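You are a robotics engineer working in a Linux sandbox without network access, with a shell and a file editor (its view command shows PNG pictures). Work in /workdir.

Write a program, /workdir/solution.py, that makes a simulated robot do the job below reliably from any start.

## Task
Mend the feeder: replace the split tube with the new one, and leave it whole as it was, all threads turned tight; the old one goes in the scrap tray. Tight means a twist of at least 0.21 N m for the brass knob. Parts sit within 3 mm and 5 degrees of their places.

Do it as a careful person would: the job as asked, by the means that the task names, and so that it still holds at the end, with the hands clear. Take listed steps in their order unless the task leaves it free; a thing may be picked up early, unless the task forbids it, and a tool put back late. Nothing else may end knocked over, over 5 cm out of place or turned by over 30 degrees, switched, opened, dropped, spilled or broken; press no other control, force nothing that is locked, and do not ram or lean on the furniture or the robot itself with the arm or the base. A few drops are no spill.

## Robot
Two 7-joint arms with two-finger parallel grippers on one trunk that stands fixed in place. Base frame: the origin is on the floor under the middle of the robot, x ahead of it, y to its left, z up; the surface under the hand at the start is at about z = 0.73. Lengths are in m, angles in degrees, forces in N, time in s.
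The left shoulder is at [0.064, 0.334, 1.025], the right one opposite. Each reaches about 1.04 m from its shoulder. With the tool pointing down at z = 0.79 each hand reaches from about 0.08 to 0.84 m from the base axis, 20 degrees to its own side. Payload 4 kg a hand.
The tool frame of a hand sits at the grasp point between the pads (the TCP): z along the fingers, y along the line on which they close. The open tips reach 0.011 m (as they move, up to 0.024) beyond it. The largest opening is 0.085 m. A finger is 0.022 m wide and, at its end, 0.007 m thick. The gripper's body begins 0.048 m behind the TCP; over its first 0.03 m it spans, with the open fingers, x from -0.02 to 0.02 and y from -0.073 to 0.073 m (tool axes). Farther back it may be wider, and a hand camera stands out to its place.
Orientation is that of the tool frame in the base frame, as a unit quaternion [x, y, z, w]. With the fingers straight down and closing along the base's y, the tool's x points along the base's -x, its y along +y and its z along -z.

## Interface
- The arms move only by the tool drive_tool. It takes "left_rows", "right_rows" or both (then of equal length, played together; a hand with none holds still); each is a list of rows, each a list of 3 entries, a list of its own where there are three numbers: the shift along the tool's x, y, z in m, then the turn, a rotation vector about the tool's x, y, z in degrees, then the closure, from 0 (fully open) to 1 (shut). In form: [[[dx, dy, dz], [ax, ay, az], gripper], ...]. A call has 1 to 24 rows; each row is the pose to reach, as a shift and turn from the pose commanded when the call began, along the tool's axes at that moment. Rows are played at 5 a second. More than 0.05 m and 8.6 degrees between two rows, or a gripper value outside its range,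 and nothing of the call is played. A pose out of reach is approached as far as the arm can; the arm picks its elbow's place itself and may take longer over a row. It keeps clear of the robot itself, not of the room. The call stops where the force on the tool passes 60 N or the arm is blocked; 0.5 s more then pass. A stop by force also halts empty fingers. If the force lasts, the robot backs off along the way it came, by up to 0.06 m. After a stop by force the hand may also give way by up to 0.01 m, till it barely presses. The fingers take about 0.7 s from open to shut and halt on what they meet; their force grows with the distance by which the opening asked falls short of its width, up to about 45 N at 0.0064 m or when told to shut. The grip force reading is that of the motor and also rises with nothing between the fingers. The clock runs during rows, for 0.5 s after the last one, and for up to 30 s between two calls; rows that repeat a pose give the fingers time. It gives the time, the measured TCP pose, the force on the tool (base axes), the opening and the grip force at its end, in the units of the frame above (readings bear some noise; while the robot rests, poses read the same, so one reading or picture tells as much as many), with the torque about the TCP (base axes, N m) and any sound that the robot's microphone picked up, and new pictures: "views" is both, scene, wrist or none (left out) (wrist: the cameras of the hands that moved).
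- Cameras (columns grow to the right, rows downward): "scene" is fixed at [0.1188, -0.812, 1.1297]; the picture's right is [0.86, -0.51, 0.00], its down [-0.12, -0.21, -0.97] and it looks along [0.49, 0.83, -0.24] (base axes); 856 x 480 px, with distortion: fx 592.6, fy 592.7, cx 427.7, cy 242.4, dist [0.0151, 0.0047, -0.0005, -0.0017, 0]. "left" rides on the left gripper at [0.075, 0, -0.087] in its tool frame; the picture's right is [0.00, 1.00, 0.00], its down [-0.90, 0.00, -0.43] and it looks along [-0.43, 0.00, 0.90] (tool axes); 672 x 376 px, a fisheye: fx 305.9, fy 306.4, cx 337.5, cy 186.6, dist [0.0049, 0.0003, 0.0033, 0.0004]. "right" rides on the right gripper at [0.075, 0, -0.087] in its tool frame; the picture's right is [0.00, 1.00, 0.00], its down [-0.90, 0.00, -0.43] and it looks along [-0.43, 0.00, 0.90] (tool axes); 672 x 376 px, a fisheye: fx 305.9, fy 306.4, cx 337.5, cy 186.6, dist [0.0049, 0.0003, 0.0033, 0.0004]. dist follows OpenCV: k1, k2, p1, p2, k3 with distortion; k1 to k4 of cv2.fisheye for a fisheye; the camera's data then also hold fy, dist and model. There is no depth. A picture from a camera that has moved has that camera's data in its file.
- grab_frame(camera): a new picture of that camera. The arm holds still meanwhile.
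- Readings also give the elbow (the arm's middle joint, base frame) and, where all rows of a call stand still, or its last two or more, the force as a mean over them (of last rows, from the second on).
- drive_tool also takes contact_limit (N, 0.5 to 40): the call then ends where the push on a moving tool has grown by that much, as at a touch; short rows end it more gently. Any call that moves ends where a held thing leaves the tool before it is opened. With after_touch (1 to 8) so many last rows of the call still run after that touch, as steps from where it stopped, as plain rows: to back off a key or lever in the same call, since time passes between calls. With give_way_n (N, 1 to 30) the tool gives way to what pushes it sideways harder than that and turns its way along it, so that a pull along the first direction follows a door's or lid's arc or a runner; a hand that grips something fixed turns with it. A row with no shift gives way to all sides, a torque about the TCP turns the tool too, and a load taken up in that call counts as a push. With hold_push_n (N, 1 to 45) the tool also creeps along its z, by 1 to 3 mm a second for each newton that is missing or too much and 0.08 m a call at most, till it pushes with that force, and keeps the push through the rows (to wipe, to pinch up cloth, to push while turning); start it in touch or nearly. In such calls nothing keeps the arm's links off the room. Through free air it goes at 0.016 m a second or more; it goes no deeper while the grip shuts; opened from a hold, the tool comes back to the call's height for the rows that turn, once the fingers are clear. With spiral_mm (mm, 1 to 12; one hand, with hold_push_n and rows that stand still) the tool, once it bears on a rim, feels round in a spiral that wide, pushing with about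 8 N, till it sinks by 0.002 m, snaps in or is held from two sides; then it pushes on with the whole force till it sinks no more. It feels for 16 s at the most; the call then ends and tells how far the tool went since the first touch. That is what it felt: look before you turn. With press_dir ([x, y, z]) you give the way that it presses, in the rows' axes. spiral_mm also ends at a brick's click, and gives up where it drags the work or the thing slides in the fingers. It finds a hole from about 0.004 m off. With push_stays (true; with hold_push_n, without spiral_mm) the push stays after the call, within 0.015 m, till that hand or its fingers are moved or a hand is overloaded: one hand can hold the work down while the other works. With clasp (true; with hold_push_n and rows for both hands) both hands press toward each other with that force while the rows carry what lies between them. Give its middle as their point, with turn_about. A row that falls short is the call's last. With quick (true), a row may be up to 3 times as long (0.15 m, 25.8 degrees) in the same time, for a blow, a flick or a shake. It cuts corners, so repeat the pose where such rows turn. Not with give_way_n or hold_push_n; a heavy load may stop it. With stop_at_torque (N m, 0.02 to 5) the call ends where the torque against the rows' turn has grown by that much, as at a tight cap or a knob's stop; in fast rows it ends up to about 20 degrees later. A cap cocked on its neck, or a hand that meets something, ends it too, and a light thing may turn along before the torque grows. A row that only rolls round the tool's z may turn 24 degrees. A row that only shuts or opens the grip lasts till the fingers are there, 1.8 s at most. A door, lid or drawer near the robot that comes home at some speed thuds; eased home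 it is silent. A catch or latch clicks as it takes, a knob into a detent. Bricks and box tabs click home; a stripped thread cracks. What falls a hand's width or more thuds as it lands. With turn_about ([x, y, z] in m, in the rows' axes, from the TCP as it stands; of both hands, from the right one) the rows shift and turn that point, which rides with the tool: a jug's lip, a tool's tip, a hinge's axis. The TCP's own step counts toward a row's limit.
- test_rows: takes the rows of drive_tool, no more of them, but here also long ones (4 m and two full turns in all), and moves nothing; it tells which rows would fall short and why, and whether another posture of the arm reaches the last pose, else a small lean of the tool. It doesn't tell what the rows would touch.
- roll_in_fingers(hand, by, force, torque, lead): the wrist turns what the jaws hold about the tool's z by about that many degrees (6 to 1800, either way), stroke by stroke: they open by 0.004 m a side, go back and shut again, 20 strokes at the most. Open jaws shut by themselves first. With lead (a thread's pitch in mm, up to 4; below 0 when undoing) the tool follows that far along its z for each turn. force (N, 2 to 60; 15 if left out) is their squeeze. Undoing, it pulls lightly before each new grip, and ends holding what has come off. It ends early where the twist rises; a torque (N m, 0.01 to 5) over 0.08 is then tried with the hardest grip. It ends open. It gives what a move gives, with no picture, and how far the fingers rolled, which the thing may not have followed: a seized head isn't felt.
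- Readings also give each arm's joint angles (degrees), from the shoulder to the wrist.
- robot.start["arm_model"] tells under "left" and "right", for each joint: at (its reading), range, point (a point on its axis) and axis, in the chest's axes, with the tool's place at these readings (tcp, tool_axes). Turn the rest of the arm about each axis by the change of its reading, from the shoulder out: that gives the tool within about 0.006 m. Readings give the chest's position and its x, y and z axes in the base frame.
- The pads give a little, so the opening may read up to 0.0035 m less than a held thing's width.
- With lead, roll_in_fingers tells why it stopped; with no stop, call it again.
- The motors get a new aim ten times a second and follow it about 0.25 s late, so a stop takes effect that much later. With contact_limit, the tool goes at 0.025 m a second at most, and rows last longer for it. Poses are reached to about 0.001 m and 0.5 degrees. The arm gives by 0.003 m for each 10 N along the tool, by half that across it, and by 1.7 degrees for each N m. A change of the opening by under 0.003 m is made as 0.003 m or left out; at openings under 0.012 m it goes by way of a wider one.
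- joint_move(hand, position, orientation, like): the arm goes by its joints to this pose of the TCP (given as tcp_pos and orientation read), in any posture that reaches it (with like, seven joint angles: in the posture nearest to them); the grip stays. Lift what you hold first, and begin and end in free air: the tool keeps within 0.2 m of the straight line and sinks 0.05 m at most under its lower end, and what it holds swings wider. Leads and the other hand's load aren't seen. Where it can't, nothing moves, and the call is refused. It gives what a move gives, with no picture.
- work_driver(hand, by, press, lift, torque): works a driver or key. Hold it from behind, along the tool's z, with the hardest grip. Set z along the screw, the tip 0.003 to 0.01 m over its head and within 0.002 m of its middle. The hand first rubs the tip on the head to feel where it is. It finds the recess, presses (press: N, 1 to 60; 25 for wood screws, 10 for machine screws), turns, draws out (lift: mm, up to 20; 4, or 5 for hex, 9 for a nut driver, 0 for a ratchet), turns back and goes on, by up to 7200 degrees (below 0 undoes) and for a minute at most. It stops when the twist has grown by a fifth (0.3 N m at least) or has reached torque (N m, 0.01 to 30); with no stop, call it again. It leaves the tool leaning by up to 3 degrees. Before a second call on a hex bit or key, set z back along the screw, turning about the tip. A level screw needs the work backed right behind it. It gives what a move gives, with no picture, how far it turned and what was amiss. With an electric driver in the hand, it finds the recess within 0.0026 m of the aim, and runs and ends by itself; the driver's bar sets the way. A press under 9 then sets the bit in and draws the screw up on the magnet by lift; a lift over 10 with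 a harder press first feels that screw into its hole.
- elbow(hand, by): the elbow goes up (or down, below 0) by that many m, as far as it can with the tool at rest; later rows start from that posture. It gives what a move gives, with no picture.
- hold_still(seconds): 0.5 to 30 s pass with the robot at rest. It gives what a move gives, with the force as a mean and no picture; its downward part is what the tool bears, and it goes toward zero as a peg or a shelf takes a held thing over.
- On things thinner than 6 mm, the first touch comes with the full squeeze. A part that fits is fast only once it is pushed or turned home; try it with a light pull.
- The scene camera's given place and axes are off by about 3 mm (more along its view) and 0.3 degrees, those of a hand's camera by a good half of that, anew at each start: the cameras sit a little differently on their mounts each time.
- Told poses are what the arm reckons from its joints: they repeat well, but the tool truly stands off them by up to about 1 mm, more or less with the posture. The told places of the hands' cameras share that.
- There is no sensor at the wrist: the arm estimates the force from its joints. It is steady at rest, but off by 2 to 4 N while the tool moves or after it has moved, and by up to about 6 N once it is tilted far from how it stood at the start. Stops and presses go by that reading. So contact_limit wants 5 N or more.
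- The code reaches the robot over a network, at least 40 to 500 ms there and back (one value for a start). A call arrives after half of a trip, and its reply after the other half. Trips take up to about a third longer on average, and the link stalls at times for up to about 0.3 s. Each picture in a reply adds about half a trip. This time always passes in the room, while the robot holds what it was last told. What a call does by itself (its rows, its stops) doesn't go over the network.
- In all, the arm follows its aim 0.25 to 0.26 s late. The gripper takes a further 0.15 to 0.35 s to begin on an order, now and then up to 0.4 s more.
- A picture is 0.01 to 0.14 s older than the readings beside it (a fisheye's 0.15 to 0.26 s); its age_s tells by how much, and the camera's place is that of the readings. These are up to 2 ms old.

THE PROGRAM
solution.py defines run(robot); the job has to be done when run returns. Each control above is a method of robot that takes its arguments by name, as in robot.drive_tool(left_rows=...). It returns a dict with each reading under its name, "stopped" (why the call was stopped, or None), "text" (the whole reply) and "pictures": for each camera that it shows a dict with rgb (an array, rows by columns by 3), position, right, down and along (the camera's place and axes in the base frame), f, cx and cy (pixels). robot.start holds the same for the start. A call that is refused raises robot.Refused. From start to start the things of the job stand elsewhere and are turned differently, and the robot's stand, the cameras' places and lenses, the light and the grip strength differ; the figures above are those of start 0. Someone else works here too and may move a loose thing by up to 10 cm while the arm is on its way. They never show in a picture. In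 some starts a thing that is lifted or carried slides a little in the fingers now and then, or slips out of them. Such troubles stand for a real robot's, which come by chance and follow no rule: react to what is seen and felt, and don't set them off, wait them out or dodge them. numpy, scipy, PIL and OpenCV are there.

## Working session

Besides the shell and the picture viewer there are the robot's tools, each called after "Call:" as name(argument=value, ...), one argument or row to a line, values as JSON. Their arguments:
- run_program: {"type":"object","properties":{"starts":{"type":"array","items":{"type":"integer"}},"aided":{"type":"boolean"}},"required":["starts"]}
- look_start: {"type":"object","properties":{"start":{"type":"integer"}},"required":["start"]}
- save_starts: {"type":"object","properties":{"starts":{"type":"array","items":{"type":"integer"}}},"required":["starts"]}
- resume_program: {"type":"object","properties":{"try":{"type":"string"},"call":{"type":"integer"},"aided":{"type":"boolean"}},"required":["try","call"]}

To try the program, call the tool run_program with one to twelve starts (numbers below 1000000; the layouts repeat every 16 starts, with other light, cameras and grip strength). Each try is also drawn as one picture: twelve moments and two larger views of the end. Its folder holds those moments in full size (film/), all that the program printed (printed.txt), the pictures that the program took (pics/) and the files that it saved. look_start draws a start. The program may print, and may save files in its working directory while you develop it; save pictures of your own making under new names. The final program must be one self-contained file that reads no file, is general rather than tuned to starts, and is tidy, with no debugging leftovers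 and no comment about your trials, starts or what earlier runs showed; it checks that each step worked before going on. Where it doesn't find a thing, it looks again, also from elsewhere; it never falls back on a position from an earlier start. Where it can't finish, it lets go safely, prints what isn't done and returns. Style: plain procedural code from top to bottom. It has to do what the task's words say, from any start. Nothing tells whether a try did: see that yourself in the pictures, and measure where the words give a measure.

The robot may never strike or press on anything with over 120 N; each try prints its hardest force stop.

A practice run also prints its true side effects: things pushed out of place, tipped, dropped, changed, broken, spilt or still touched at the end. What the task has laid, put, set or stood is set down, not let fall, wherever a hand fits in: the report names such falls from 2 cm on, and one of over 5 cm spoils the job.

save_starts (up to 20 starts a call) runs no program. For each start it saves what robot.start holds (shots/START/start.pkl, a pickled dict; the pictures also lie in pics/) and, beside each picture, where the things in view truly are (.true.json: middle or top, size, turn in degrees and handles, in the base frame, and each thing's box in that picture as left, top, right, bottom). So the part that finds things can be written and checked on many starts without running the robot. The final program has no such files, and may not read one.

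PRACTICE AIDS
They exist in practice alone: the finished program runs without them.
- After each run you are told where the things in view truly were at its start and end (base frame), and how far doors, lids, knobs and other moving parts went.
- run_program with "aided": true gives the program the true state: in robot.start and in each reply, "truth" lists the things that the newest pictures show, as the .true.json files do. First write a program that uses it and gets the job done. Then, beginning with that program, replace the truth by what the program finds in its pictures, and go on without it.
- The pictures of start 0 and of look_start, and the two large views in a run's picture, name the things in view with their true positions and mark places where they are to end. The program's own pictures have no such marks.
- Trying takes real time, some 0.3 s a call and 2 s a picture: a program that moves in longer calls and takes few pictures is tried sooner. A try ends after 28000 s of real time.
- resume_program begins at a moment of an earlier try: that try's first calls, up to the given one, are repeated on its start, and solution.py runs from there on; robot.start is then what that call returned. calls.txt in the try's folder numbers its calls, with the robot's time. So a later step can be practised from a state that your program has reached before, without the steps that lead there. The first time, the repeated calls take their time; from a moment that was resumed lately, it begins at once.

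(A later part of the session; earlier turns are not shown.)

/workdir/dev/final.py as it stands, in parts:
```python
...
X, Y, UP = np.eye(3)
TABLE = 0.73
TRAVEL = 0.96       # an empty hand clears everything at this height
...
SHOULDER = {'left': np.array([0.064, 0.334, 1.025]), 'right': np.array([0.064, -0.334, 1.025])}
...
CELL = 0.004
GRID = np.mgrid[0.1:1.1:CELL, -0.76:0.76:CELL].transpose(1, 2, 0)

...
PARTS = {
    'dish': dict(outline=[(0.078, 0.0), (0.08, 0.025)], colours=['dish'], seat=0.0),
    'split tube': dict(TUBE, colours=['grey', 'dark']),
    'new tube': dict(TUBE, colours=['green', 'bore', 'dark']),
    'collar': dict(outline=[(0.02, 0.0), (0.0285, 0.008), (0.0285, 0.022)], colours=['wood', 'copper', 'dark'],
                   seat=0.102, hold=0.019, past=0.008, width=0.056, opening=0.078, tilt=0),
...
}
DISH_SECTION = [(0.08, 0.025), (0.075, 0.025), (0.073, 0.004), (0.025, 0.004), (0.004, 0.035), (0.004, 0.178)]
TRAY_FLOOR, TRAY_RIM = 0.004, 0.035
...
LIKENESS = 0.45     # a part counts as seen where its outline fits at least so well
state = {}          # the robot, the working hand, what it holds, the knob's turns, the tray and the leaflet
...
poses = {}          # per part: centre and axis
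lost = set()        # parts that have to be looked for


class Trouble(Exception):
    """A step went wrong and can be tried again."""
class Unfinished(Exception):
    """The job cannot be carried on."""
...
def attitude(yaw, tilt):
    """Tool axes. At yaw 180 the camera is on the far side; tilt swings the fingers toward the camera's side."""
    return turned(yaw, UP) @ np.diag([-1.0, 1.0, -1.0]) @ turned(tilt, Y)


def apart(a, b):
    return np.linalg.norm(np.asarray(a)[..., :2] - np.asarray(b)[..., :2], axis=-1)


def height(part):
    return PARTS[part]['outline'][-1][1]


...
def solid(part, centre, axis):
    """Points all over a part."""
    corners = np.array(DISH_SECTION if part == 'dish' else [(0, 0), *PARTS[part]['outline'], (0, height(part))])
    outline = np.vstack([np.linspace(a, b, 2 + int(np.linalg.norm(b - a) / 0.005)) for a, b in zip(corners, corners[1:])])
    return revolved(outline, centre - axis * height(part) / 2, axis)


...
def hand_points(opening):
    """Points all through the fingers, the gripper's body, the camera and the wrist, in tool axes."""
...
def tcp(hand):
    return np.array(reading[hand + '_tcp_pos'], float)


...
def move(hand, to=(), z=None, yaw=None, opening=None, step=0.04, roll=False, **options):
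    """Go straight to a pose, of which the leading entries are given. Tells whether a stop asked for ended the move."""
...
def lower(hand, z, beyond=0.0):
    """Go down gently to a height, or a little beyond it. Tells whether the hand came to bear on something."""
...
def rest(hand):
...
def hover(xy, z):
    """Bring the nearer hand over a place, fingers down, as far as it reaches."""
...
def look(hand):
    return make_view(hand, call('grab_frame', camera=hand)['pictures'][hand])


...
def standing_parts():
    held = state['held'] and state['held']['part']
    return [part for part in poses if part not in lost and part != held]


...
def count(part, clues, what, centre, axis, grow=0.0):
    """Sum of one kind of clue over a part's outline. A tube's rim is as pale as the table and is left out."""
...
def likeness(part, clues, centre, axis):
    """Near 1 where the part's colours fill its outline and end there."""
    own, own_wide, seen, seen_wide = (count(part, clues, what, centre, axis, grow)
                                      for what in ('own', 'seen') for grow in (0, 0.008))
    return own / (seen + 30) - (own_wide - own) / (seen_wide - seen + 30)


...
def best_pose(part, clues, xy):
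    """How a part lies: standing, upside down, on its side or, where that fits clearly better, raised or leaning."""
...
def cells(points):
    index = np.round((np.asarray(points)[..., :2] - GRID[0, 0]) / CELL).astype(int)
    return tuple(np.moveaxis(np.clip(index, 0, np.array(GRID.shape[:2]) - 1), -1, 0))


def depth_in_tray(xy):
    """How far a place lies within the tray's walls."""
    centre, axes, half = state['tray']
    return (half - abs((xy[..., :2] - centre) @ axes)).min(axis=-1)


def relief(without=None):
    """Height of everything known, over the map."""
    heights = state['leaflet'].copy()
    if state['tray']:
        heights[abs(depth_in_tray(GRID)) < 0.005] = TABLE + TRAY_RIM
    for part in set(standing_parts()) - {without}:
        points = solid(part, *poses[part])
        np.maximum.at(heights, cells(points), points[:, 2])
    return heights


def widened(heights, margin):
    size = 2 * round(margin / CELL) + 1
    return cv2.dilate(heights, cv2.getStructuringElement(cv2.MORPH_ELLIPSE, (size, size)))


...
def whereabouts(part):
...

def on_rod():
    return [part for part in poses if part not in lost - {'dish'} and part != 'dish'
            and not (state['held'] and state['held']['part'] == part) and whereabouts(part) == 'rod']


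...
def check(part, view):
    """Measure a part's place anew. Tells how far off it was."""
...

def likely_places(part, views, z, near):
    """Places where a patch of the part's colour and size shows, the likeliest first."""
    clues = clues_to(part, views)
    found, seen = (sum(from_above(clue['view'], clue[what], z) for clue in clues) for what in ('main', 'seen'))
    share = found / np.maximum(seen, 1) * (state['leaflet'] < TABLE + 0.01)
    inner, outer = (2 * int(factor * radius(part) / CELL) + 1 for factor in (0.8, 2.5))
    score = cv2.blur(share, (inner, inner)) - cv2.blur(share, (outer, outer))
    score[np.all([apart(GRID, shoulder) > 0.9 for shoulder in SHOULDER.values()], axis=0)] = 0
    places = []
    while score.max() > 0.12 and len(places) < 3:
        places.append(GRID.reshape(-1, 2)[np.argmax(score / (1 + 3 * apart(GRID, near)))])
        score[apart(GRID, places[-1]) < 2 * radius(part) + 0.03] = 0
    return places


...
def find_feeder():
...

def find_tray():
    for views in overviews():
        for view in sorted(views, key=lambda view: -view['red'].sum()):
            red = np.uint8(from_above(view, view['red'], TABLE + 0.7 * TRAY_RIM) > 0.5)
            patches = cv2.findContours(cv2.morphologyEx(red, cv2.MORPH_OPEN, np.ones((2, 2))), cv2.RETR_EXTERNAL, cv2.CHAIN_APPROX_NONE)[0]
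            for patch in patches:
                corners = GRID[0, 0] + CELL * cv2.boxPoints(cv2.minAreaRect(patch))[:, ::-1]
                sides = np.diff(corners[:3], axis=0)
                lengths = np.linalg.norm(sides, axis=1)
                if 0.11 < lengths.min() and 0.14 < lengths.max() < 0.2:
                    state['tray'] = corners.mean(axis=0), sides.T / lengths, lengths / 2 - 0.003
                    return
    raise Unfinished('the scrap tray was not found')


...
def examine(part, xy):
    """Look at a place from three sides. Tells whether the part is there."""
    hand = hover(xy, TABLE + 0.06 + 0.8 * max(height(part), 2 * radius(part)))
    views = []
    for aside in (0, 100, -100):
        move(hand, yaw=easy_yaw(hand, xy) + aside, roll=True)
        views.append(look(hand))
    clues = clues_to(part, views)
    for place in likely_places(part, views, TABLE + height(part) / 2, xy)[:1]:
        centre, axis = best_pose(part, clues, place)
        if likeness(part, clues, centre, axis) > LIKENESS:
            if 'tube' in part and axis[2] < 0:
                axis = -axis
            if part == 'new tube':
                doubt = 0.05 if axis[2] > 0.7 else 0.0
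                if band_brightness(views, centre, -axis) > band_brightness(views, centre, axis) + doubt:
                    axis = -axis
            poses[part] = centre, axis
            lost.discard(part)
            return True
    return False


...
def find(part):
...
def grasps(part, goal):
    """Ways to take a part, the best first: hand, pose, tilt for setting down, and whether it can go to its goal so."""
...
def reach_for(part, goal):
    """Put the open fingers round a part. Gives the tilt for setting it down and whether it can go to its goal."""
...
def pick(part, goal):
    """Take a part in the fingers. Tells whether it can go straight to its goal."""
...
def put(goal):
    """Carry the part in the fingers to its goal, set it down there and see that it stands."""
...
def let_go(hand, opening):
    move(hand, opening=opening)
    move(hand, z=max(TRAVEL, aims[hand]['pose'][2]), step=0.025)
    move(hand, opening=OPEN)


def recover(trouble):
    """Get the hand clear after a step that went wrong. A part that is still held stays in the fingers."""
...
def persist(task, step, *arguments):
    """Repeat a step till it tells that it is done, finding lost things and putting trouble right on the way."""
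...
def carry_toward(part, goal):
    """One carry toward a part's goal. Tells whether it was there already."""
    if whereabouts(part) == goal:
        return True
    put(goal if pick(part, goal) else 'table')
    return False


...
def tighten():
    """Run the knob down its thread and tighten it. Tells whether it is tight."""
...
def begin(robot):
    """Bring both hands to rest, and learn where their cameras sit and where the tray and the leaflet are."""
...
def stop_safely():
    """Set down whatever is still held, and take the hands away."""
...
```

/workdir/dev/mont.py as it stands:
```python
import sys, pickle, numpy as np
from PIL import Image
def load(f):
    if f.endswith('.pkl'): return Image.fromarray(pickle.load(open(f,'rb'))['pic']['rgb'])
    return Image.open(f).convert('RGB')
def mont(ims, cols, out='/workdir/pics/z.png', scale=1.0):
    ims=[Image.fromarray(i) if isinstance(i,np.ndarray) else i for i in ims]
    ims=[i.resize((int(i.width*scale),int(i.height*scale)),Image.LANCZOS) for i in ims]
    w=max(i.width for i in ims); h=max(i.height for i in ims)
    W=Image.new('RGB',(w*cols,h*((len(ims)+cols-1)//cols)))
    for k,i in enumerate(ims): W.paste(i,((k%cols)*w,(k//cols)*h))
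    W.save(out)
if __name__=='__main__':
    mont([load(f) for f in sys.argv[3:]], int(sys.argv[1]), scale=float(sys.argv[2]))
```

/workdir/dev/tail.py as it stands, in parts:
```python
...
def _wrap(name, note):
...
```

```bash
cd /workdir && sed -n 780,1122p dev/final.py; cat dev/tail.py; cat dev/lg.sh; cat dev/ft.py
```

```text
                        direct = stretch_of_arm(hand, arrival) < ARM if goal == 'tray' else not left_lying
                    price = (40 * (not direct) + 60 * (left_lying and not direct) + 2 * (hand != state['hand'])
                             + 0.1 * abs(yaw - easy_yaw(hand, centre, pose[4])) + 0.01 * (pose[4] - 15) ** 2 + 0.01 * (later - 15) ** 2
                             + 0.5 * abs(later - (0 if left_lying else spec['tilt'])) * (abs(swing) < 45)
                             + 60 * max(apart(centre, SHOULDER[hand]), apart(arrival, SHOULDER[hand]))
                             + crowding(pose[:3] + body @ attitude(*pose[3:]).T, maps))
                    found.append((price, hand, pose, later, direct))
    return [way[1:] for way in sorted(found, key=lambda way: way[0])]


def free_spots(hand, part):
    """Bare places near the feeder, off the tubes' ways and well inside the table, the best first."""
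    dish = poses['dish'][0]
    room = CELL * cv2.distanceTransform(np.uint8(relief() < TABLE + 0.001), cv2.DIST_L2, 5)[::5, ::5].ravel()
    spots = GRID[::5, ::5].reshape(-1, 2)
    needed = max(radius(part) + 0.03, 0.065, height(part))
    price = (apart(spots, dish) + 1.5 * np.maximum(0.52 - spots[:, 0], 0) + 2 * np.maximum(apart(spots, SHOULDER[hand]) - 0.58, 0)
             + 5 * np.maximum(needed + 0.015 - room, 0))
    for tube, end in (('split tube', state['tray'][0]), ('new tube', poses['new tube'][0][:2])):
        if 'new tube' not in on_rod() and tube != part:
            price += 0.15 * (apart(spots[:, None], np.linspace(dish[:2], end, 12)).min(axis=1) < radius(part) + 0.04)
    usable = (room > needed) & (spots[:, 0] > 0.39) & (spots[:, 0] < 0.73) & (abs(spots[:, 1]) < 0.46)
    return spots[usable][np.argsort(price[usable])][:24:2]


def set_downs(hand, goal):
    """Poses in which the hand can set its part down, the best first."""
    held = state['held']
    part, tilt = held['part'], held['tilt']
    load = solid(part, held['centre'], held['axis'])
    body = np.vstack([hand_points(PARTS[part]['opening'])] + ([] if goal == 'rod' else [load + 0.003 * attitude(0, tilt)[2]]))
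    lying = (attitude(0, tilt) @ held['axis'])[2] < 0.5
    maps, found = maps_without(part), []
    for rank, xy in enumerate(free_spots(hand, part) if goal == 'table' else [goal_place(goal)]):
        for aside in range(-90, 91, 15):
            yaw = easy_yaw(hand, xy, 60 if lying and goal == 'table' else tilt) + aside
            axes = attitude(yaw, tilt)
            if goal == 'rod':
                centre = seated(part, xy)
            else:
                centre = resting(part, xy, axes @ held['axis'], TABLE + TRAY_FLOOR * (goal == 'tray'))
            pose = np.r_[centre - axes @ held['centre'], yaw, tilt]
            if stretch_of_arm(hand, pose) < ARM:
                found.append((rank + 0.2 * abs(aside) + crowding(pose[:3] + body @ axes.T, maps), pose))
    return [pose for _, pose in sorted(found, key=lambda way: way[0])]


def carrying_height(hand, target):
    """The lowest height at which the hand and its part pass over everything on the way."""
    held = state['held']
    body = np.vstack([hand_points(PARTS[held['part']]['width']), solid(held['part'], held['centre'], held['axis'])])
    heights, needed = widened(relief(), 0.025), []
    for pose in np.linspace(aims[hand]['pose'], target, 25):
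        points = pose[:3] * [1, 1, 0] + body @ attitude(*pose[3:]).T
        needed.append((np.maximum(heights[cells(points)], TABLE + (0.18 if lost else 0.02)) - points[:, 2]).max())
    return max(needed) + 0.014


# ---------------------------------------------------------------- handling

def reach_for(part, goal):
    """Put the open fingers round a part. Gives the tilt for setting it down and whether it can go to its goal."""
    for hand, pose, later, direct in grasps(part, goal)[:12]:
        work_with(hand)
        if can_follow(hand, route(hand, pose, TRAVEL)):
            break
    else:
        raise Trouble(f'the {part} is out of reach')
    above = surface(part, *poses[part])[:, 2].max() + 0.035
    follow(hand, route(hand, pose, TRAVEL)[:2], opening=OPEN)
    for z in (None, above):
        move(hand, pose[:2], z=z)
        heading = np.arctan2(*poses[part][1][1::-1])
        view = look(hand)
        if check(part, view) > 0.015:
            raise Trouble(f'the {part} has been moved')
        if turns_open_to(poses[part][1]):
            pose[3] += (np.degrees(np.arctan2(*poses[part][1][1::-1]) - heading) + 180) % 360 - 180
        pose = grasp_place(part, *pose[3:], later)
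    notice_changes([view] + [look(other) for other in SHOULDER if other != hand])
    move(hand, pose[:2], yaw=pose[3], opening=PARTS[part]['opening'])
    settle(hand)
    if lower(hand, pose[2]) and tcp(hand)[2] > pose[2] + 0.004:
        lost.add(part)
        raise Trouble(f'the fingers met something on their way to the {part}')
    settle(hand)
    return later, direct


def shut_on(hand, part):
    move(hand, opening=0)
    if abs(reading[hand + '_grip_width'] - PARTS[part]['width']) > 0.004:
        lost.add(part)
        raise Trouble(f'the fingers did not close on the {part}')


def turn_knob(hand, yaw, **options):
    """Turn the knob in the fingers till the hand has this yaw, following the thread. Tells whether it got stiff."""
    before = aims[hand]['pose'].copy()
    stiff = move(hand, z=before[2] + PITCH * (yaw - before[3]) / 360, yaw=yaw, roll=True, **options)
    state['undone'] = min(THREAD, state['undone'] + aims[hand]['pose'][3] - before[3])
    poses['knob'] = seated('knob', poses['dish'][0]), UP
    return stiff


def grip_anew(hand, yaw):
    move(hand, opening=PARTS['knob']['opening'])
    move(hand, yaw=yaw, roll=True)
    shut_on(hand, 'knob')


def knob_is_free(hand):
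    """A light pull: the hand follows only if the knob is off its thread."""
    z, before = aims[hand]['pose'][2], tcp(hand)[2]
    move(hand, z=z + 0.004)
    free = tcp(hand)[2] - before > 0.0018
    move(hand, z=z)
    return free


def unscrew(hand):
    middle = easy_yaw(hand, tcp(hand))
    for _ in range(12):
        grip_anew(hand, middle - STROKE / 2)
        turn_knob(hand, middle + STROKE / 2)
        if state['undone'] > THREAD - STROKE and knob_is_free(hand):
            state['undone'] = THREAD
            return
    raise Unfinished('the knob does not come off')


def pick(part, goal):
    """Take a part in the fingers. Tells whether it can go straight to its goal."""
    later, direct = reach_for(part, goal)
    hand = state['hand']
    if part == 'knob' and whereabouts(part) == 'rod':
        unscrew(hand)
    else:
        shut_on(hand, part)
    centre, axis = poses[part]
    axes = attitude(*aims[hand]['pose'][3:])
    state['held'] = dict(part=part, tilt=later, centre=(centre - tcp(hand)) @ axes * [1, 0, 1], axis=axis @ axes)
    if move(hand, z=tcp(hand)[2] + 0.012, step=0.004, contact_limit=10):
        lower(hand, tcp(hand)[2] - 0.012)
        state['held'] = None
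        lost.add(part)
        raise Trouble(f'the {part} is stuck')
    return direct


def push_over_rod(hand, part, pose):
    """Lower a part into its seat; where it bears on something before, feel round for the way in."""
    for width in (4, 7, 9):
        if not lower(hand, pose[2], 0.01):
            lost.add('dish')
            raise Trouble(f'the {part} found no seat')
        if tcp(hand)[2] < pose[2] + 0.003:
            return
        rows = rows_along(hand, [aims[hand]['pose']] * 2, roll=True)
        reply = call('drive_tool', **{hand + '_rows': rows}, hold_push_n=8, spiral_mm=width, press_dir=(-aims[hand]['axes'][2]).tolist())
        adopt_measured_pose(hand, pose[3])
        if grip_is_lost(hand):
            raise Trouble(f'the {part} slipped out of the fingers')
        if tcp(hand)[2] < pose[2] + (0.012 if 'two sides' in (reply['stopped'] or '') else 0.003):
            return
        move(hand, z=tcp(hand)[2] + 0.005)
        if 'two sides' not in (reply['stopped'] or ''):
            move(hand, np.r_[pose[:2], aims[hand]['pose'][2], pose[3:]])
    raise Trouble(f'the {part} does not go over the rod')


def put(goal):
    """Carry the part in the fingers to its goal, set it down there and see that it stands."""
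    hand, held = state['hand'], state['held']
    part = held['part']
    for pose in set_downs(hand, goal)[:15]:
        waypoints = route(hand, pose, carrying_height(hand, pose))
        if can_follow(hand, waypoints):
            break
    else:
        raise Trouble(f'there is no way to set the {part} down')
    follow(hand, waypoints[:2], step=0.025)
    if goal == 'rod':
        if PARTS[part]['tilt'] == 0 and part != 'roof':
            before = poses['dish'][0]
            check_feeder(look(hand))
            pose[:3] += poses['dish'][0] - before
            move(hand, pose[:2])
        settle(hand)
        push_over_rod(hand, part, pose)
        if part == 'knob':
            turn_knob(hand, easy_yaw(hand, pose) - STROKE / 2, stop_at_torque=0.35)
            if knob_is_free(hand):
                state['undone'] = THREAD
                raise Trouble('the knob has not caught the thread')
        poses[part] = seated(part, poses['dish'][0]), UP
    else:
        if not lower(hand, pose[2], 0.025) or tcp(hand)[2] > pose[2] + 0.02:
            state['leaflet'][apart(GRID, pose) < 0.03] = TABLE + 0.1 * (goal == 'table')
            raise Trouble(f'the {part} did not come to rest on the {goal}')
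        axes = attitude(*pose[3:])
        axis = axes @ held['axis']
        poses[part] = pose[:3] + axes @ held['centre'], UP if axis[2] > 0.9 else axis
    state['held'] = None
    let_go(hand, PARTS[part]['opening'])
    check(part, look(hand))
    if abs(pose[4]) > 10 or is_wound_up(hand):
        rest(hand)


def let_go(hand, opening):
    move(hand, opening=opening)
    move(hand, z=max(TRAVEL, aims[hand]['pose'][2]), step=0.025)
    move(hand, opening=OPEN)


def recover(trouble):
    """Get the hand clear after a step that went wrong. A part that is still held stays in the fingers."""
    print('Trying again:', trouble)
    hand = state['hand']
    if grip_is_lost(hand):
        part = state['held']['part']
        state['held'] = None
        poses[part] = tcp(hand), UP
        lost.add(part)
        call('hold_still', seconds=3)
    if not state['held']:
        let_go(hand, min(OPEN, max(0.046, reading[hand + '_grip_width'] + 0.017)))
        if is_wound_up(hand) or 'reach' in str(trouble) or 'short' in str(trouble):
            rest(hand)


def persist(task, step, *arguments):
    """Repeat a step till it tells that it is done, finding lost things and putting trouble right on the way."""
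    trouble = None
    for _ in range(16):
        try:
            if trouble:
                recover(trouble)
                trouble = None
            if state['held']:
                put('table')
            if 'dish' in lost:
                find_feeder()
            for part in sorted(lost):
                find(part)
            if step(*arguments):
                return
        except Trouble as problem:
            trouble = problem
    raise Unfinished(f'could not {task}')


def carry_toward(part, goal):
    """One carry toward a part's goal. Tells whether it was there already."""
    if whereabouts(part) == goal:
        return True
    put(goal if pick(part, goal) else 'table')
    return False


def bring(part, goal):
    persist(f'bring the {part} to the {goal}', carry_toward, part, goal)


def tighten():
    """Run the knob down its thread and tighten it. Tells whether it is tight."""
    if whereabouts('knob') != 'rod':
        return carry_toward('knob', 'rod')
    reach_for('knob', 'rod')
    hand = state['hand']
    middle = easy_yaw(hand, tcp(hand))
    while state['undone'] > 90:
        grip_anew(hand, middle + STROKE / 2)
        if turn_knob(hand, middle + STROKE / 2 - min(STROKE, state['undone'] - 60), stop_at_torque=0.35):
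            break
    grip_anew(hand, middle + 60)
    reply = call('roll_in_fingers', hand=hand, by=min(state['undone'] + 540, 1800), force=40, torque=0.35, lead=1000 * PITCH)
    adopt_measured_pose(hand, middle)
    state['undone'] = max(0, state['undone'] - reply['fingers rolled'])
    poses['knob'] = seated('knob', poses['dish'][0]), UP
    let_go(hand, PARTS['knob']['opening'])
    check('knob', look(hand))
    return 'torque asked for' in reply['text']


def begin(robot):
    """Bring both hands to rest, and learn where their cameras sit and where the tray and the leaflet are."""
    state.update(robot=robot, hand='left', held=None, undone=0, tray=None,
                 white=np.float32([0.12, 0.25, 5.2]), leaflet=np.full(GRID.shape[:2], TABLE))
    reading.update(robot.start)
    state['mount'] = {hand: (robot.start['pictures'][hand]['position'] - tcp(hand)) @ tool_axes(hand) for hand in SHOULDER}
    views = {hand: [make_view(hand, robot.start['pictures'][hand])] for hand in SHOULDER}
    for hand in sorted(SHOULDER, key=lambda h: -abs(tcp(h)[1])):
        aims[hand] = dict(closure=0.0)
        unwind(hand)
    for hand in SHOULDER:
        for ahead in (0.1, 0):
            move(hand, rest_pose(hand) + ahead * np.array([1, 0, -0.5, 0, 100]))
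            views[hand].append(look(hand))
        state['mount'][hand] += mount_error(views[hand])
    find_leaflet([view for hand in SHOULDER for view in views[hand][1:]])
    find_tray()
    middle = GRID.mean(axis=(0, 1))
    poses.clear()
    poses.update({part: (seated(part, middle), UP) for part in PARTS})
    poses['new tube'] = resting('new tube', middle, UP), UP
    lost.clear()
    lost.update(['dish', 'new tube'])


def stop_safely():
    """Set down whatever is still held, and take the hands away."""
    hand = state['hand']
    try:
        if state['held'] and not grip_is_lost(hand):
            lower(hand, TABLE)
        state['held'] = None
        let_go(hand, OPEN)
        rest(hand)
    except Trouble as trouble:
        print('The hand could not be taken away:', trouble)


def run(robot):
    try:
        begin(robot)
        for _ in range(2):
            for part in ('knob', 'roof', 'collar'):
                bring(part, 'table')
            bring('split tube', 'tray')
            for part in ('new tube', 'collar', 'roof', 'knob'):
                bring(part, 'rod')
            persist('tighten the knob', tighten)
            if state['undone'] < 450:
                break
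        else:
            raise Unfinished('the knob gets tight before the parts are seated')
        rest(state['hand'])
        print('The feeder is mended and the split tube is in the scrap tray.')
    except (Trouble, Unfinished) as reason:
        print('Not done:', reason)
        stop_safely()


# ======================================================= development wrappers
import pickle, copy, time as _time, traceback
_N = {'knob': 'brass knob', 'collar': 'wooden collar', 'roof': 'copper roof', 'dish': 'feeder dish', 'new tube': 'new tube', 'split tube': 'split tube'}
_D = dict(n=0, T={}, log=[], looks=[], states={}, like=None, lastheld=None)
def _log(*a):
    _D['log'].append(f"{_D['n']:3d} {reading.get('time', 0):6.1f} " + ' '.join(str(np.round(x, 3).tolist()) if isinstance(x, (np.ndarray, float)) else str(x) for x in a))
def _true(part):
    t = _D['T'].get(_N[part])
    if not t: return None
    c = np.array(t['centre'])
    if part == 'dish': c[2] = 0.7425
    return c
def _err(part):
    c = _true(part)
    return '' if c is None else f"err {((poses[part][0] - c) * 1000).round(1).tolist()} tilt {_D['T'][_N[part]]['tilt']}"
_call = call
def call(control, **kw):
    r = _call(control, **kw)
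    _D['n'] += 1
    for t in r.get('truth', []):
        old = _D['T'].get(t['name']); _D['T'][t['name']] = t
        held = state['held'] and _N[state['held']['part']]
        if old and 'centre' in t and t['name'] != held and np.linalg.norm(np.array(t['centre']) - old['centre']) > 0.004:
            _log('MOVED', t['name'], old['centre'], t['centre'], t['tilt'])
    x = [l[:150] for l in r['text'].split('\n') if not l.startswith(('left_', 'right_', 'chest', 'time', 'taken', 'every row')) and 'joints allow' not in l]
    if x: _log('  !', control, [l.split('; the commanded')[0].replace('the force on the tool changed by as much as was asked', 'TOUCH') for l in x], tcp(state['hand']))
    if control == 'grab_frame':
        h = kw['camera']
        _D['looks'].append(dict(n=_D['n'], hand=h, pic={k: v for k, v in r['pictures'][h].items() if k != 'rgb'}, reading={k: v for k, v in reading.items() if k.startswith(('left_', 'right_', 'time'))},
                                T=dict(_D['T']), poses=dict(poses), lost=set(lost), state=copy.deepcopy({k: v for k, v in state.items() if k not in ('robot', 'leaflet')})))
    return r
_likeness = likeness
def likeness(*a):
    _D['like'] = _likeness(*a)
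    return _D['like']
def _wrap(name, note):
    f = globals()[name]
    def g(*a, **k):
        t0 = _time.process_time()
        try:
            r = f(*a, **k)
        except (Trouble, Unfinished) as e:
            _log(name, 'RAISED', e, 'like', _D['like']); raise
        _log(name, *note(r, *a), f'cpu {_time.process_time() - t0:.1f}' if _time.process_time() - t0 > 3 else '')
        return r
    globals()[name] = g
def _inhand():
    h, held = state['hand'], state['held']
    c = _true(held['part'])
    return '' if c is None else f"in hand err {((held['centre'] - (c - tcp(h)) @ tool_axes(h)) * 1000).round(1).tolist()} tilt {_D['T'][_N[held['part']]]['tilt']}"
_wrap('check', lambda r, part, v: (part, 'shift', round(r * 1000, 1), 'like', _D['like'], _err(part), whereabouts(part)))
_wrap('check_feeder', lambda r, v: (widest_of_feeder(), 'shift', round(r * 1000, 1), 'like', _D['like'], _err('dish')))
_wrap('examine', lambda r, part, xy: (part, xy, r, 'like', _D['like'], *poses[part], _err(part), whereabouts(part)))
_wrap('find_on_rod', lambda r, part: (part, r, 'like', _D['like']))
_wrap('find_tray', lambda r: (state['tray'][0], state['tray'][2], _D['T'].get('feeder scrap', {}).get('top')))
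_wrap('mount_error', lambda r, v: (r * 1000,))
_wrap('pick', lambda r, part, goal: (part, goal, r, state['hand'], aims[state['hand']]['pose'], 'later', state['held']['tilt'], _inhand(), reading[state['hand'] + '_joint angles']))
_wrap('push_over_rod', lambda r, hand, part, pose: (part, 'dz', round((tcp(hand)[2] - pose[2]) * 1000, 1), _inhand()))
_wrap('let_go', lambda r, hand, o: (hand, aims[hand]['pose'], reading[hand + '_joint angles']))
_wrap('recover', lambda r, t: (t,))
_wrap('unwind', lambda r, h: (h,))
_wrap('tighten', lambda r: (r, 'undone', float(state['undone'])))
_run = run
def run(robot):
    _D['T'] = {t['name']: t for t in robot.start.get('truth', [])}
    try:
        _run(robot)
    except Exception:
        print(traceback.format_exc()[-900:])
    finally:
        print('time', round(reading['time']), 'calls', _D['n'], 'spirals', sum('first touch' in l for l in _D['log']))
        open('log.txt', 'w').write('\n'.join(_D['log']) + '\n')
        pickle.dump(dict(looks=_D['looks'], leaflet=state['leaflet']), open('looks.pkl', 'wb'))
#!/bin/bash
# lg.sh run before after : log lines round troubles
grep -v "check_feeder.*shift\|unwind\| let_go left\| let_go right" $1/log.txt | grep -B${2:-4} -A${3:-2} "recover\|first touch" | grep -v "pick RAISED" | cut -c1-${4:-190}
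import sys, glob, pickle, time, json; sys.path.insert(0,'/workdir/dev')
import numpy as np, cv2
from PIL import Image
import final as F
from mont import mont
N = {'knob': 'brass knob', 'collar': 'wooden collar', 'roof': 'copper roof', 'dish': 'feeder dish', 'new tube': 'new tube', 'split tube': 'split tube'}
class Run:
    def __init__(s, d):
        s.d=d; x=pickle.load(open(d+'/looks.pkl','rb')); s.looks={l['n']:l for l in x['looks']}; s.leaflet=x['leaflet']
        fs=sorted(glob.glob(d+'/pics/*_left.png')+glob.glob(d+'/pics/*_right.png'),key=lambda f:int(f.split('/')[-1].split('_')[0]))
        fs=[f for f in fs if not f.split('/')[-1].startswith('000')]
        s.files=dict(zip(s.looks,fs)); assert len(fs)==len(s.looks),(len(fs),len(s.looks))
    def enter(s,n):
        l=s.looks[n]; F.state.update(l['state'],leaflet=s.leaflet); F.reading.update(l['reading']); F.poses.clear(); F.poses.update(l['poses']); F.lost.clear(); F.lost.update(l['lost']); return l
    def view(s,n,mount=None):
        l=s.enter(n); pic=dict(l['pic'],rgb=np.array(Image.open(s.files[n]).convert('RGB')))
        if mount is not None: F.state['mount']={l['hand']:mount}
        v=F.make_view(l['hand'],pic); v['rgb']=pic['rgb']; v['T']=l['T']; v['hand']=l['hand']; return v
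def true(v,part):
    c=np.array(v['T'][N[part]]['centre'])
    if part=='dish': c[2]=0.7425
    return c
COL={'table':(230,230,230),'paper':(150,150,255),'dark':(30,30,30),'dish':(0,200,200),'green':(0,200,0),'bore':(0,90,0),'grey':(130,130,130),'copper':(255,120,0),'wood':(255,0,255),'brass':(255,255,0),'red':(255,0,0)}
def paint(v):
    im=sum(v[k][...,None]*np.array(c) for k,c in COL.items())
    return np.uint8(np.where(v['seen'][...,None]>0,im,np.minimum(255,v['rgb']*1.5+40)))
def overlay(v,part,c,a,size=260,half=None,cls=False):
    uv=F.project(v,F.surface(part,c,a)); m=(uv.max(0)+uv.min(0))/2; half=half or max(20,0.7*(uv.max(0)-uv.min(0)).max()); k=size/2/half
    M=np.array([[k,0,size/2-k*m[0]],[0,k,size/2-k*m[1]]])
    im=cv2.warpAffine(paint(v) if cls else v['rgb'],M,(size,size),flags=cv2.INTER_LINEAR)
    cv2.polylines(im,[cv2.convexHull(np.int32((uv*k+M[:,2])*16))],True,(0,0,255),1,cv2.LINE_AA,4)
    return im
```

```bash
cd /workdir && ls runs | tail -5; ls runs/023; grep -h "examine" runs/023/*/log.txt | cut -c1-200
```

```text
023_start5
023_start6
023_start7
023_start8
023_start9ls: cannot access 'runs/023': No such file or directory
grep: runs/023/*/log.txt: No such file or directory
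```

```bash
cd /workdir && ls runs/023_start1; grep "examine" runs/023_*/log.txt | cut -c1-220; cat runs/023_start1/printed.txt
```

```text
calls.txt
film
film.png
log.txt
looks.pkl
pics
printed.txt
solution.py
runs/023_start1/log.txt: 27   50.4 examine new tube [0.52, -0.1] True like 0.514 [0.266, -0.716, 0.758] [-1.0, 0.01, -0.0] err [-254.8, -621.3, -22.0] tilt 0 astray 
runs/023_start1/log.txt:194  407.9 examine new tube [0.512, -0.088] False like 0.214 [0.266, -0.716, 0.758] [-1.0, 0.01, -0.0] err [-246.8, -636.3, -22.0] tilt 0 astray 
runs/023_start1/log.txt:209  438.2 examine new tube [0.508, -0.088] False like 0.056 [0.266, -0.716, 0.758] [-1.0, 0.01, -0.0] err [-246.8, -636.3, -22.0] tilt 0 astray 
runs/023_start1/log.txt:224  472.0 examine new tube [0.52, -0.06] True like 0.904 [0.513, -0.08, 0.78] [0.0, 0.0, 1.0] err [-0.4, -0.1, 0.0] tilt 0 table 
runs/023_start2/log.txt: 28   48.9 examine new tube [0.484, -0.276] True like 0.907 [0.488, -0.253, 0.78] [0.0, 0.0, 1.0] err [-0.4, -0.3, 0.0] tilt 0 table 
runs/023_start3/log.txt: 27   43.8 examine new tube [0.64, -0.208] False like 0.083 [0.598, -0.002, 0.78] [0.0, 0.0, 1.0] err [-46.0, 193.0, 0.0] tilt 0 astray 
runs/023_start3/log.txt: 43   72.8 examine new tube [0.644, -0.2] True like 0.577 [0.457, -0.779, 0.76] [-0.999, -0.039, -0.0] err [-186.7, -583.6, -19.9] tilt 0 astray 
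runs/023_start3/log.txt:199  378.6 examine new tube [0.64, -0.212] False like 0.234 [0.457, -0.779, 0.76] [-0.999, -0.039, -0.0] err [-186.7, -583.6, -19.9] tilt 0 astray 
runs/023_start3/log.txt:208  394.8 examine new tube [0.64, -0.124] True like 0.89 [0.644, -0.196, 0.78] [0.0, 0.0, 1.0] err [-0.1, -1.0, 0.0] tilt 0 table 
runs/023_start5/log.txt: 27   40.2 examine new tube [0.62, -0.156] False like 0.088 [0.598, -0.002, 0.78] [0.0, 0.0, 1.0] err [-26.0, 139.0, 0.0] tilt 0 astray 
runs/023_start5/log.txt: 43   67.3 examine new tube [0.616, -0.148] False like 0.051 [0.598, -0.002, 0.78] [0.0, 0.0, 1.0] err [-26.0, 139.0, 0.0] tilt 0 astray 
runs/023_start5/log.txt: 59   96.2 examine new tube [0.62, -0.12] True like 0.903 [0.624, -0.141, 0.78] [0.0, 0.0, 1.0] err [-0.1, -0.5, 0.0] tilt 0 table 
runs/023_start6/log.txt: 30   52.0 examine new tube [0.628, -0.316] True like 0.872 [0.634, -0.389, 0.78] [0.0, 0.0, 1.0] err [-0.8, 0.7, 0.0] tilt 0 table 
runs/023_start6/log.txt:324  583.4 examine knob [0.632, -0.248] True like 0.82 [0.633, -0.247, 0.745] [-0.443, 0.896, 0.0] err [0.5, 0.5, -0.2] tilt 86 astray 
runs/023_start6/log.txt:358  638.8 examine knob [0.6, -0.24] True like 0.836 [0.6, -0.24, 0.743] [0.0, 0.0, 1.0] err [-0.4, -0.3, 0.5] tilt 0 table 
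runs/023_start7/log.txt: 30   40.7 examine new tube [0.724, -0.228] False like 0.113 [0.598, -0.002, 0.78] [0.0, 0.0, 1.0] err [-131.0, 213.0, 0.0] tilt 0 table 
runs/023_start7/log.txt: 39   57.0 examine new tube [0.716, -0.14] True like 0.911 [0.729, -0.215, 0.78] [0.0, 0.0, 1.0] err [0.0, 0.1, 0.0] tilt 0 table 
runs/023_start8/log.txt: 30   43.0 examine new tube [0.484, -0.336] True like 0.909 [0.487, -0.343, 0.78] [0.0, 0.0, 1.0] err [-0.5, 0.2, 0.0] tilt 0 table 
runs/023_start9/log.txt: 30   50.5 examine new tube [0.672, -0.172] True like 0.646 [0.411, -0.888, 0.753] [0.978, -0.043, -0.204] err [-264.2, -727.8, -27.3] tilt 0 astray 
runs/023_start9/log.txt: 53   84.1 examine new tube [0.672, -0.176] True like 0.674 [0.401, -0.915, 0.742] [0.973, -0.017, -0.232] err [-273.8, -754.5, -37.5] tilt 0 astray 
runs/023_start9/log.txt: 76  117.5 examine new tube [0.672, -0.176] True like 0.662 [0.407, -0.895, 0.748] [0.987, 0.004, -0.163] err [-268.5, -735.4, -32.0] tilt 0 astray 
runs/023_start9/log.txt: 99  149.3 examine new tube [0.672, -0.176] True like 0.535 [0.44, -0.859, 0.758] [0.999, -0.032, -0.0] err [-235.1, -698.5, -22.0] tilt 0 astray 
runs/023_start9/log.txt:122  183.3 examine new tube [0.672, -0.176] True like 0.483 [0.309, -0.798, 0.779] [0.973, -0.23, -0.0] err [-365.7, -638.4, -1.0] tilt 0 astray 
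runs/023_start9/log.txt:280  499.5 examine new tube [0.668, -0.176] True like 0.708 [0.47, -0.767, 0.788] [-0.909, 0.396, 0.133] err [-205.1, -606.8, 7.7] tilt 0 astray 
runs/023_start9/log.txt:304  540.1 examine new tube [0.672, -0.176] False like 0.178 [0.47, -0.767, 0.788] [-0.909, 0.396, 0.133] err [-205.1, -606.8, 7.7] tilt 0 astray 
runs/023_start9/log.txt:319  565.8 examine new tube [0.676, -0.164] True like 0.73 [0.44, -0.862, 0.756] [-0.912, 0.392, 0.12] err [-235.3, -702.4, -24.2] tilt 0 astray 
runs/023_start9/log.txt:341  602.7 examine new tube [0.672, -0.176] False like 0.039 [0.44, -0.862, 0.756] [-0.912, 0.392, 0.12] err [-235.3, -702.4, -24.2] tilt 0 astray 
runs/023_start9/log.txt:350  619.8 examine new tube [0.664, -0.088] True like 0.85 [0.675, -0.16, 0.78] [0.0, 0.0, 1.0] err [-0.1, 0.3, 0.0] tilt 0 table 
Trying again: the roof did not come to rest on the table
Trying again: the new tube is not where it should be
Trying again: the roof does not go over the rod
The feeder is mended and the split tube is in the scrap tray.
time 932 calls 436 spirals 3
```

```bash
cd /workdir && cp dev/final.py dev/final_v1.py && python3 - <<'EOF'
s = open('dev/final.py').read()
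def rep(a, b, n=1):
    global s
    assert s.count(a) == n, (s.count(a), a)
    s = s.replace(a, b)

rep("""lost = set()        # parts that have to be looked for
""", """lost = set()        # parts that have to be looked for
unsure = set()      # parts that may not sit properly where they are
""")
rep("""DISH_SECTION =""", """BUILD = ['new tube', 'collar', 'roof', 'knob']      # the mended feeder, from the dish up
DISH_SECTION =""")

rep("""def relief(without=None):
    \"\"\"Height of everything known, over the map.\"\"\"
    heights = state['leaflet'].copy()
    if state['tray']:
        heights[abs(depth_in_tray(GRID)) < 0.005] = TABLE + TRAY_RIM
    for part in set(standing_parts()) - {without}:
        points = solid(part, *poses[part])
        np.maximum.at(heights, cells(points), points[:, 2])
    return heights
""", """def relief_of(parts):
    heights = np.full(GRID.shape[:2], TABLE)
    for part in parts:
        points = solid(part, *poses[part])
        np.maximum.at(heights, cells(points), points[:, 2])
    return heights


def relief(without=None):
    \"\"\"Height of everything known, over the map.\"\"\"
    walls = TABLE + TRAY_RIM * (abs(depth_in_tray(GRID)) < 0.005)
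    return np.max([state['leaflet'], walls, relief_of(set(standing_parts()) - {without})], axis=0)
""")

rep("""def on_rod():
    return [part for part in poses if part not in lost - {'dish'} and part != 'dish'
            and not (state['held'] and state['held']['part'] == part) and whereabouts(part) == 'rod']
""", """def on_rod():
    \"\"\"The parts on the feeder's rod, from the dish up.\"\"\"
    return [part for part in standing_parts() if part != 'dish' and whereabouts(part) == 'rod']
""")
rep("return [part for part in poses if part not in lost and part != held]", "return [part for part in PARTS if part not in lost and part != held]")

rep("""def likely_places(part, views, z, near):
    \"\"\"Places where a patch of the part's colour and size shows, the likeliest first.\"\"\"""",
"""def likely_places(part, views, z, near, within=np.inf):
    \"\"\"Places where a patch of the part's colour and size shows, the likeliest first.\"\"\"""")
rep("""    score[np.all([apart(GRID, shoulder) > 0.9 for shoulder in SHOULDER.values()], axis=0)] = 0
""", """    score[np.all([apart(GRID, shoulder) > 0.9 for shoulder in SHOULDER.values()], axis=0) | (apart(GRID, near) > within)] = 0
""")
rep("GRID = np.mgrid[0.1:1.1:CELL, -0.76:0.76:CELL]", "GRID = np.mgrid[0.1:1.1:CELL, -0.66:0.66:CELL]")
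rep("""    for place in likely_places(part, views, TABLE + height(part) / 2, xy)[:1]:
        centre, axis = best_pose(part, clues, place)
        if likeness(part, clues, centre, axis) > LIKENESS:
""", """    for place in likely_places(part, views, TABLE + height(part) / 2, xy, within=0.11):
        centre, axis = best_pose(part, clues, place)
        if apart(centre, place) < 0.06 and likeness(part, clues, centre, axis) > LIKENESS:
""")

rep("""    usable = (room > needed) & (spots[:, 0] > 0.39)""", """    for spot in state['taken']:
        price += apart(spots, spot) < needed
    usable = (room > needed) & (spots[:, 0] > 0.39)""")
rep("""            state['leaflet'][apart(GRID, pose) < 0.03] = TABLE + 0.1 * (goal == 'table')
""", """            state['taken'].append(pose[:2])
""")
rep("held=None, undone=0, tray=None,\n                 white=np.float32([0.12, 0.25, 5.2]), leaflet=np.full(GRID.shape[:2], TABLE))",
    "held=None, undone=0, taken=[], white=np.float32([0.12, 0.25, 5.2]))")

rep("""    for width in (4, 7, 9):
        if not lower(hand, pose[2], 0.01):
            lost.add('dish')
            raise Trouble(f'the {part} found no seat')
        if tcp(hand)[2] < pose[2] + 0.003:
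            return
""", """    slack = 0.012       # a part may have slid in the fingers
    seat = pose[2] + (0.003 if part == 'knob' else slack)
    for width in (4, 7, 9):
        if not lower(hand, pose[2], 0.01):
            lost.add('dish')
            raise Trouble(f'the {part} found no seat')
        if tcp(hand)[2] < seat:
            return
""")
rep("""        if tcp(hand)[2] < pose[2] + (0.012 if 'two sides' in (reply['stopped'] or '') else 0.003):
            return
        move(hand, z=tcp(hand)[2] + 0.005)
        if 'two sides' not in (reply['stopped'] or ''):
""", """        caught = 'two sides' in (reply['stopped'] or '')
        if tcp(hand)[2] < (pose[2] + slack if caught else seat):
            return
        move(hand, z=tcp(hand)[2] + 0.005)
        if not caught:
""")
rep("""    state['held'] = None
    let_go(hand, PARTS[part]['opening'])
    check(part, look(hand))
""", """    state['held'] = None
    unsure.discard(part)
    let_go(hand, PARTS[part]['opening'])
    check(part, look(hand))
""")
rep("""        poses[part] = tcp(hand), UP
        lost.add(part)
""", """        poses[part] = tcp(hand), UP
        lost.add(part)
        unsure.add(part)
""")

i = s.index("def persist(task")
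j = s.index("def tighten():")
s = s[:i] + s[j:]
rep("""    if whereabouts('knob') != 'rod':
        return carry_toward('knob', 'rod')
    reach_for('knob', 'rod')
""", """    reach_for('knob', 'rod')
""")
rep("""    check('knob', look(hand))
    return 'torque asked for' in reply['text']
""", """    check('knob', look(hand))
    if 'torque asked for' not in reply['text']:
        raise Trouble('the knob is not tight yet')
    if state['undone'] > 450:
        unsure.update(BUILD)
        raise Trouble('the knob got tight before the parts were seated')


# ---------------------------------------------------------------- the job

def obstacle_to(part, goal):
    \"\"\"Another part that leaves the hand no room at this one. On the rod it is the top one, which has to go first.\"\"\"
    for _, pose, _, _ in grasps(part, goal)[:1]:
        points = pose[:3] + hand_points(PARTS[part]['opening']) @ attitude(*pose[3:]).T
        for other in standing_parts():
            heights = widened(relief_of([other]), 0.004)[cells(points)]
            if other not in (part, 'dish') and np.any(heights > np.maximum(points[:, 2], TABLE)):
                return on_rod()[-1] if other in on_rod() else other
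    return None


def next_carry():
    \"\"\"The part to move next and its goal: strip the rod, right what lies about, scrap the split tube, build.\"\"\"
    stack = on_rod()
    if stack != BUILD[:len(stack)] or unsure & set(stack):
        return stack[-1], 'tray' if stack[-1] == 'split tube' else 'table'
    carries = [(part, 'table') for part in BUILD[len(stack):] if whereabouts(part) != 'table']
    if whereabouts('split tube') != 'tray' or 'split tube' in unsure:
        carries.append(('split tube', 'tray'))
    carries = carries or [(part, 'rod') for part in BUILD[len(stack):][:1]]
    for part, goal in carries:
        if not obstacle_to(part, goal):
            return part, goal
    return (obstacle_to(*carries[0]), 'table') if carries else None


def check_scrap():
    find_tray()
    check('split tube', look(hover(poses['split tube'][0], TRAVEL)))
    if whereabouts('split tube') != 'tray':
        raise Trouble('the split tube is not in the tray')
""")
rep("""    \"\"\"Run the knob down its thread and tighten it. Tells whether it is tight.\"\"\"""", """    \"\"\"Run the knob down its thread and tighten it.\"\"\"""")
i = s.index("def run(robot):")
s = s[:i] + '''def mend():
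    """Carry on from wherever things are till the job is done, putting trouble right on the way."""
    trouble = None
    for _ in range(60):
        try:
            if trouble:
                recover(trouble)
                trouble = None
            if state['held']:
                put('table')
            if 'dish' in lost:
                find_feeder()
            for part in sorted(lost):
                find(part)
            carry = next_carry()
            if carry:
                part, goal = carry
                put(goal if pick(part, goal) else 'table')
            else:
                check_scrap()
                tighten()
                return
        except Trouble as problem:
            trouble = problem
    raise Unfinished(f'gave up with {", ".join(on_rod()) or "nothing"} on the rod and the knob not tight')


def run(robot):
    try:
        begin(robot)
        mend()
        rest(state['hand'])
        print('The feeder is mended and the split tube is in the scrap tray.')
    except (Trouble, Unfinished) as reason:
        print('Not done:', reason)
        stop_safely()
'''
rep("""    lost.clear()
""", """    unsure.clear()
    lost.clear()
""")
open('dev/final.py', 'w').write(s)
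t = open('dev/tail.py').read()
t = t.replace("_wrap('unwind'", "_wrap('next_carry', lambda r: (r,))\n_wrap('unwind'")
open('dev/tail.py', 'w').write(t)
EOF
sed -i "s/leaflet=state\['leaflet'\]/leaflet=state.get('leaflet')/" dev/tail.py
python3 -c "import sys; sys.path.insert(0,'dev'); import final" && python3 -m pyflakes dev/final.py 2>/dev/null; cat dev/final.py dev/tail.py > solution.py; grep -n "def standing_parts" -A4 dev/final.py; grep -n "def begin" -A26 dev/final.py
```

```text
410:def standing_parts():
411-    held = state['held'] and state['held']['part']
412-    return [part for part in PARTS if part not in lost and part != held]
413-
414-
1082:def begin(robot):
1083-    """Bring both hands to rest, and learn where their cameras sit and where the tray and the leaflet are."""
1084-    state.update(robot=robot, hand='left', held=None, undone=0, taken=[], white=np.float32([0.12, 0.25, 5.2]))
1085-    reading.update(robot.start)
1086-    state['mount'] = {hand: (robot.start['pictures'][hand]['position'] - tcp(hand)) @ tool_axes(hand) for hand in SHOULDER}
1087-    views = {hand: [make_view(hand, robot.start['pictures'][hand])] for hand in SHOULDER}
1088-    for hand in sorted(SHOULDER, key=lambda h: -abs(tcp(h)[1])):
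1089-        aims[hand] = dict(closure=0.0)
1090-        unwind(hand)
1091-    for hand in SHOULDER:
1092-        for ahead in (0.1, 0):
1093-            move(hand, rest_pose(hand) + ahead * np.array([1, 0, -0.5, 0, 100]))
1094-            views[hand].append(look(hand))
1095-        state['mount'][hand] += mount_error(views[hand])
1096-    find_leaflet([view for hand in SHOULDER for view in views[hand][1:]])
1097-    find_tray()
1098-    middle = GRID.mean(axis=(0, 1))
1099-    poses.clear()
1100-    poses.update({part: (seated(part, middle), UP) for part in PARTS})
1101-    poses['new tube'] = resting('new tube', middle, UP), UP
1102-    unsure.clear()
1103-    lost.clear()
1104-    lost.update(['dish', 'new tube'])
1105-
1106-
1107-def stop_safely():
1108-    """Set down whatever is still held, and take the hands away."""
```

```bash
cd /workdir && python3 - <<'EOF'
s = open('dev/final.py').read()
def rep(a, b, n=1):
    global s
    assert s.count(a) == n, (s.count(a), a)
    s = s.replace(a, b)
rep("""    unsure.discard(part)
    let_go(hand, PARTS[part]['opening'])""", """    let_go(hand, PARTS[part]['opening'])""")
rep("unsure = set()      # parts that may not sit properly where they are", "unsure = set()      # parts to be lifted and set down anew, as they may not sit properly")
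rep("""                part, goal = carry
                put(goal if pick(part, goal) else 'table')
            else:
                check_scrap()
                tighten()
                return
""", """                part, goal = carry
                unsure.discard(part)
                put(goal if pick(part, goal) else 'table')
            elif state['undone'] > 0:
                tighten()
            else:
                check_scrap()
                return
""")
rep("""def check_scrap():
    find_tray()
    check('split tube', look(hover(poses['split tube'][0], TRAVEL)))
""", """def check_scrap():
    check('split tube', find_tray())
""")
rep("""def find_tray():
""", """def find_tray():
    \"\"\"Measure the tray's rim. Gives the view that showed it.\"\"\"
""")
rep("""lengths / 2 - 0.003
                    return
""", """lengths / 2 - 0.003
                    return view
""")
rep("state['undone'] = max(0, state['undone'] - reply['fingers rolled'])", "state['undone'] = max(60, state['undone'] - reply['fingers rolled'])")
rep("""        raise Trouble('the knob got tight before the parts were seated')
""", """        raise Trouble('the knob got tight before the parts were seated')
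    state['undone'] = 0
""")
rep("""        mend()
        rest(state['hand'])
""", """        mend()
""")
open('dev/final.py', 'w').write(s)
EOF
cat dev/final.py dev/tail.py > solution.py; python3 -c "import solution"
```

```text
(no output)
```

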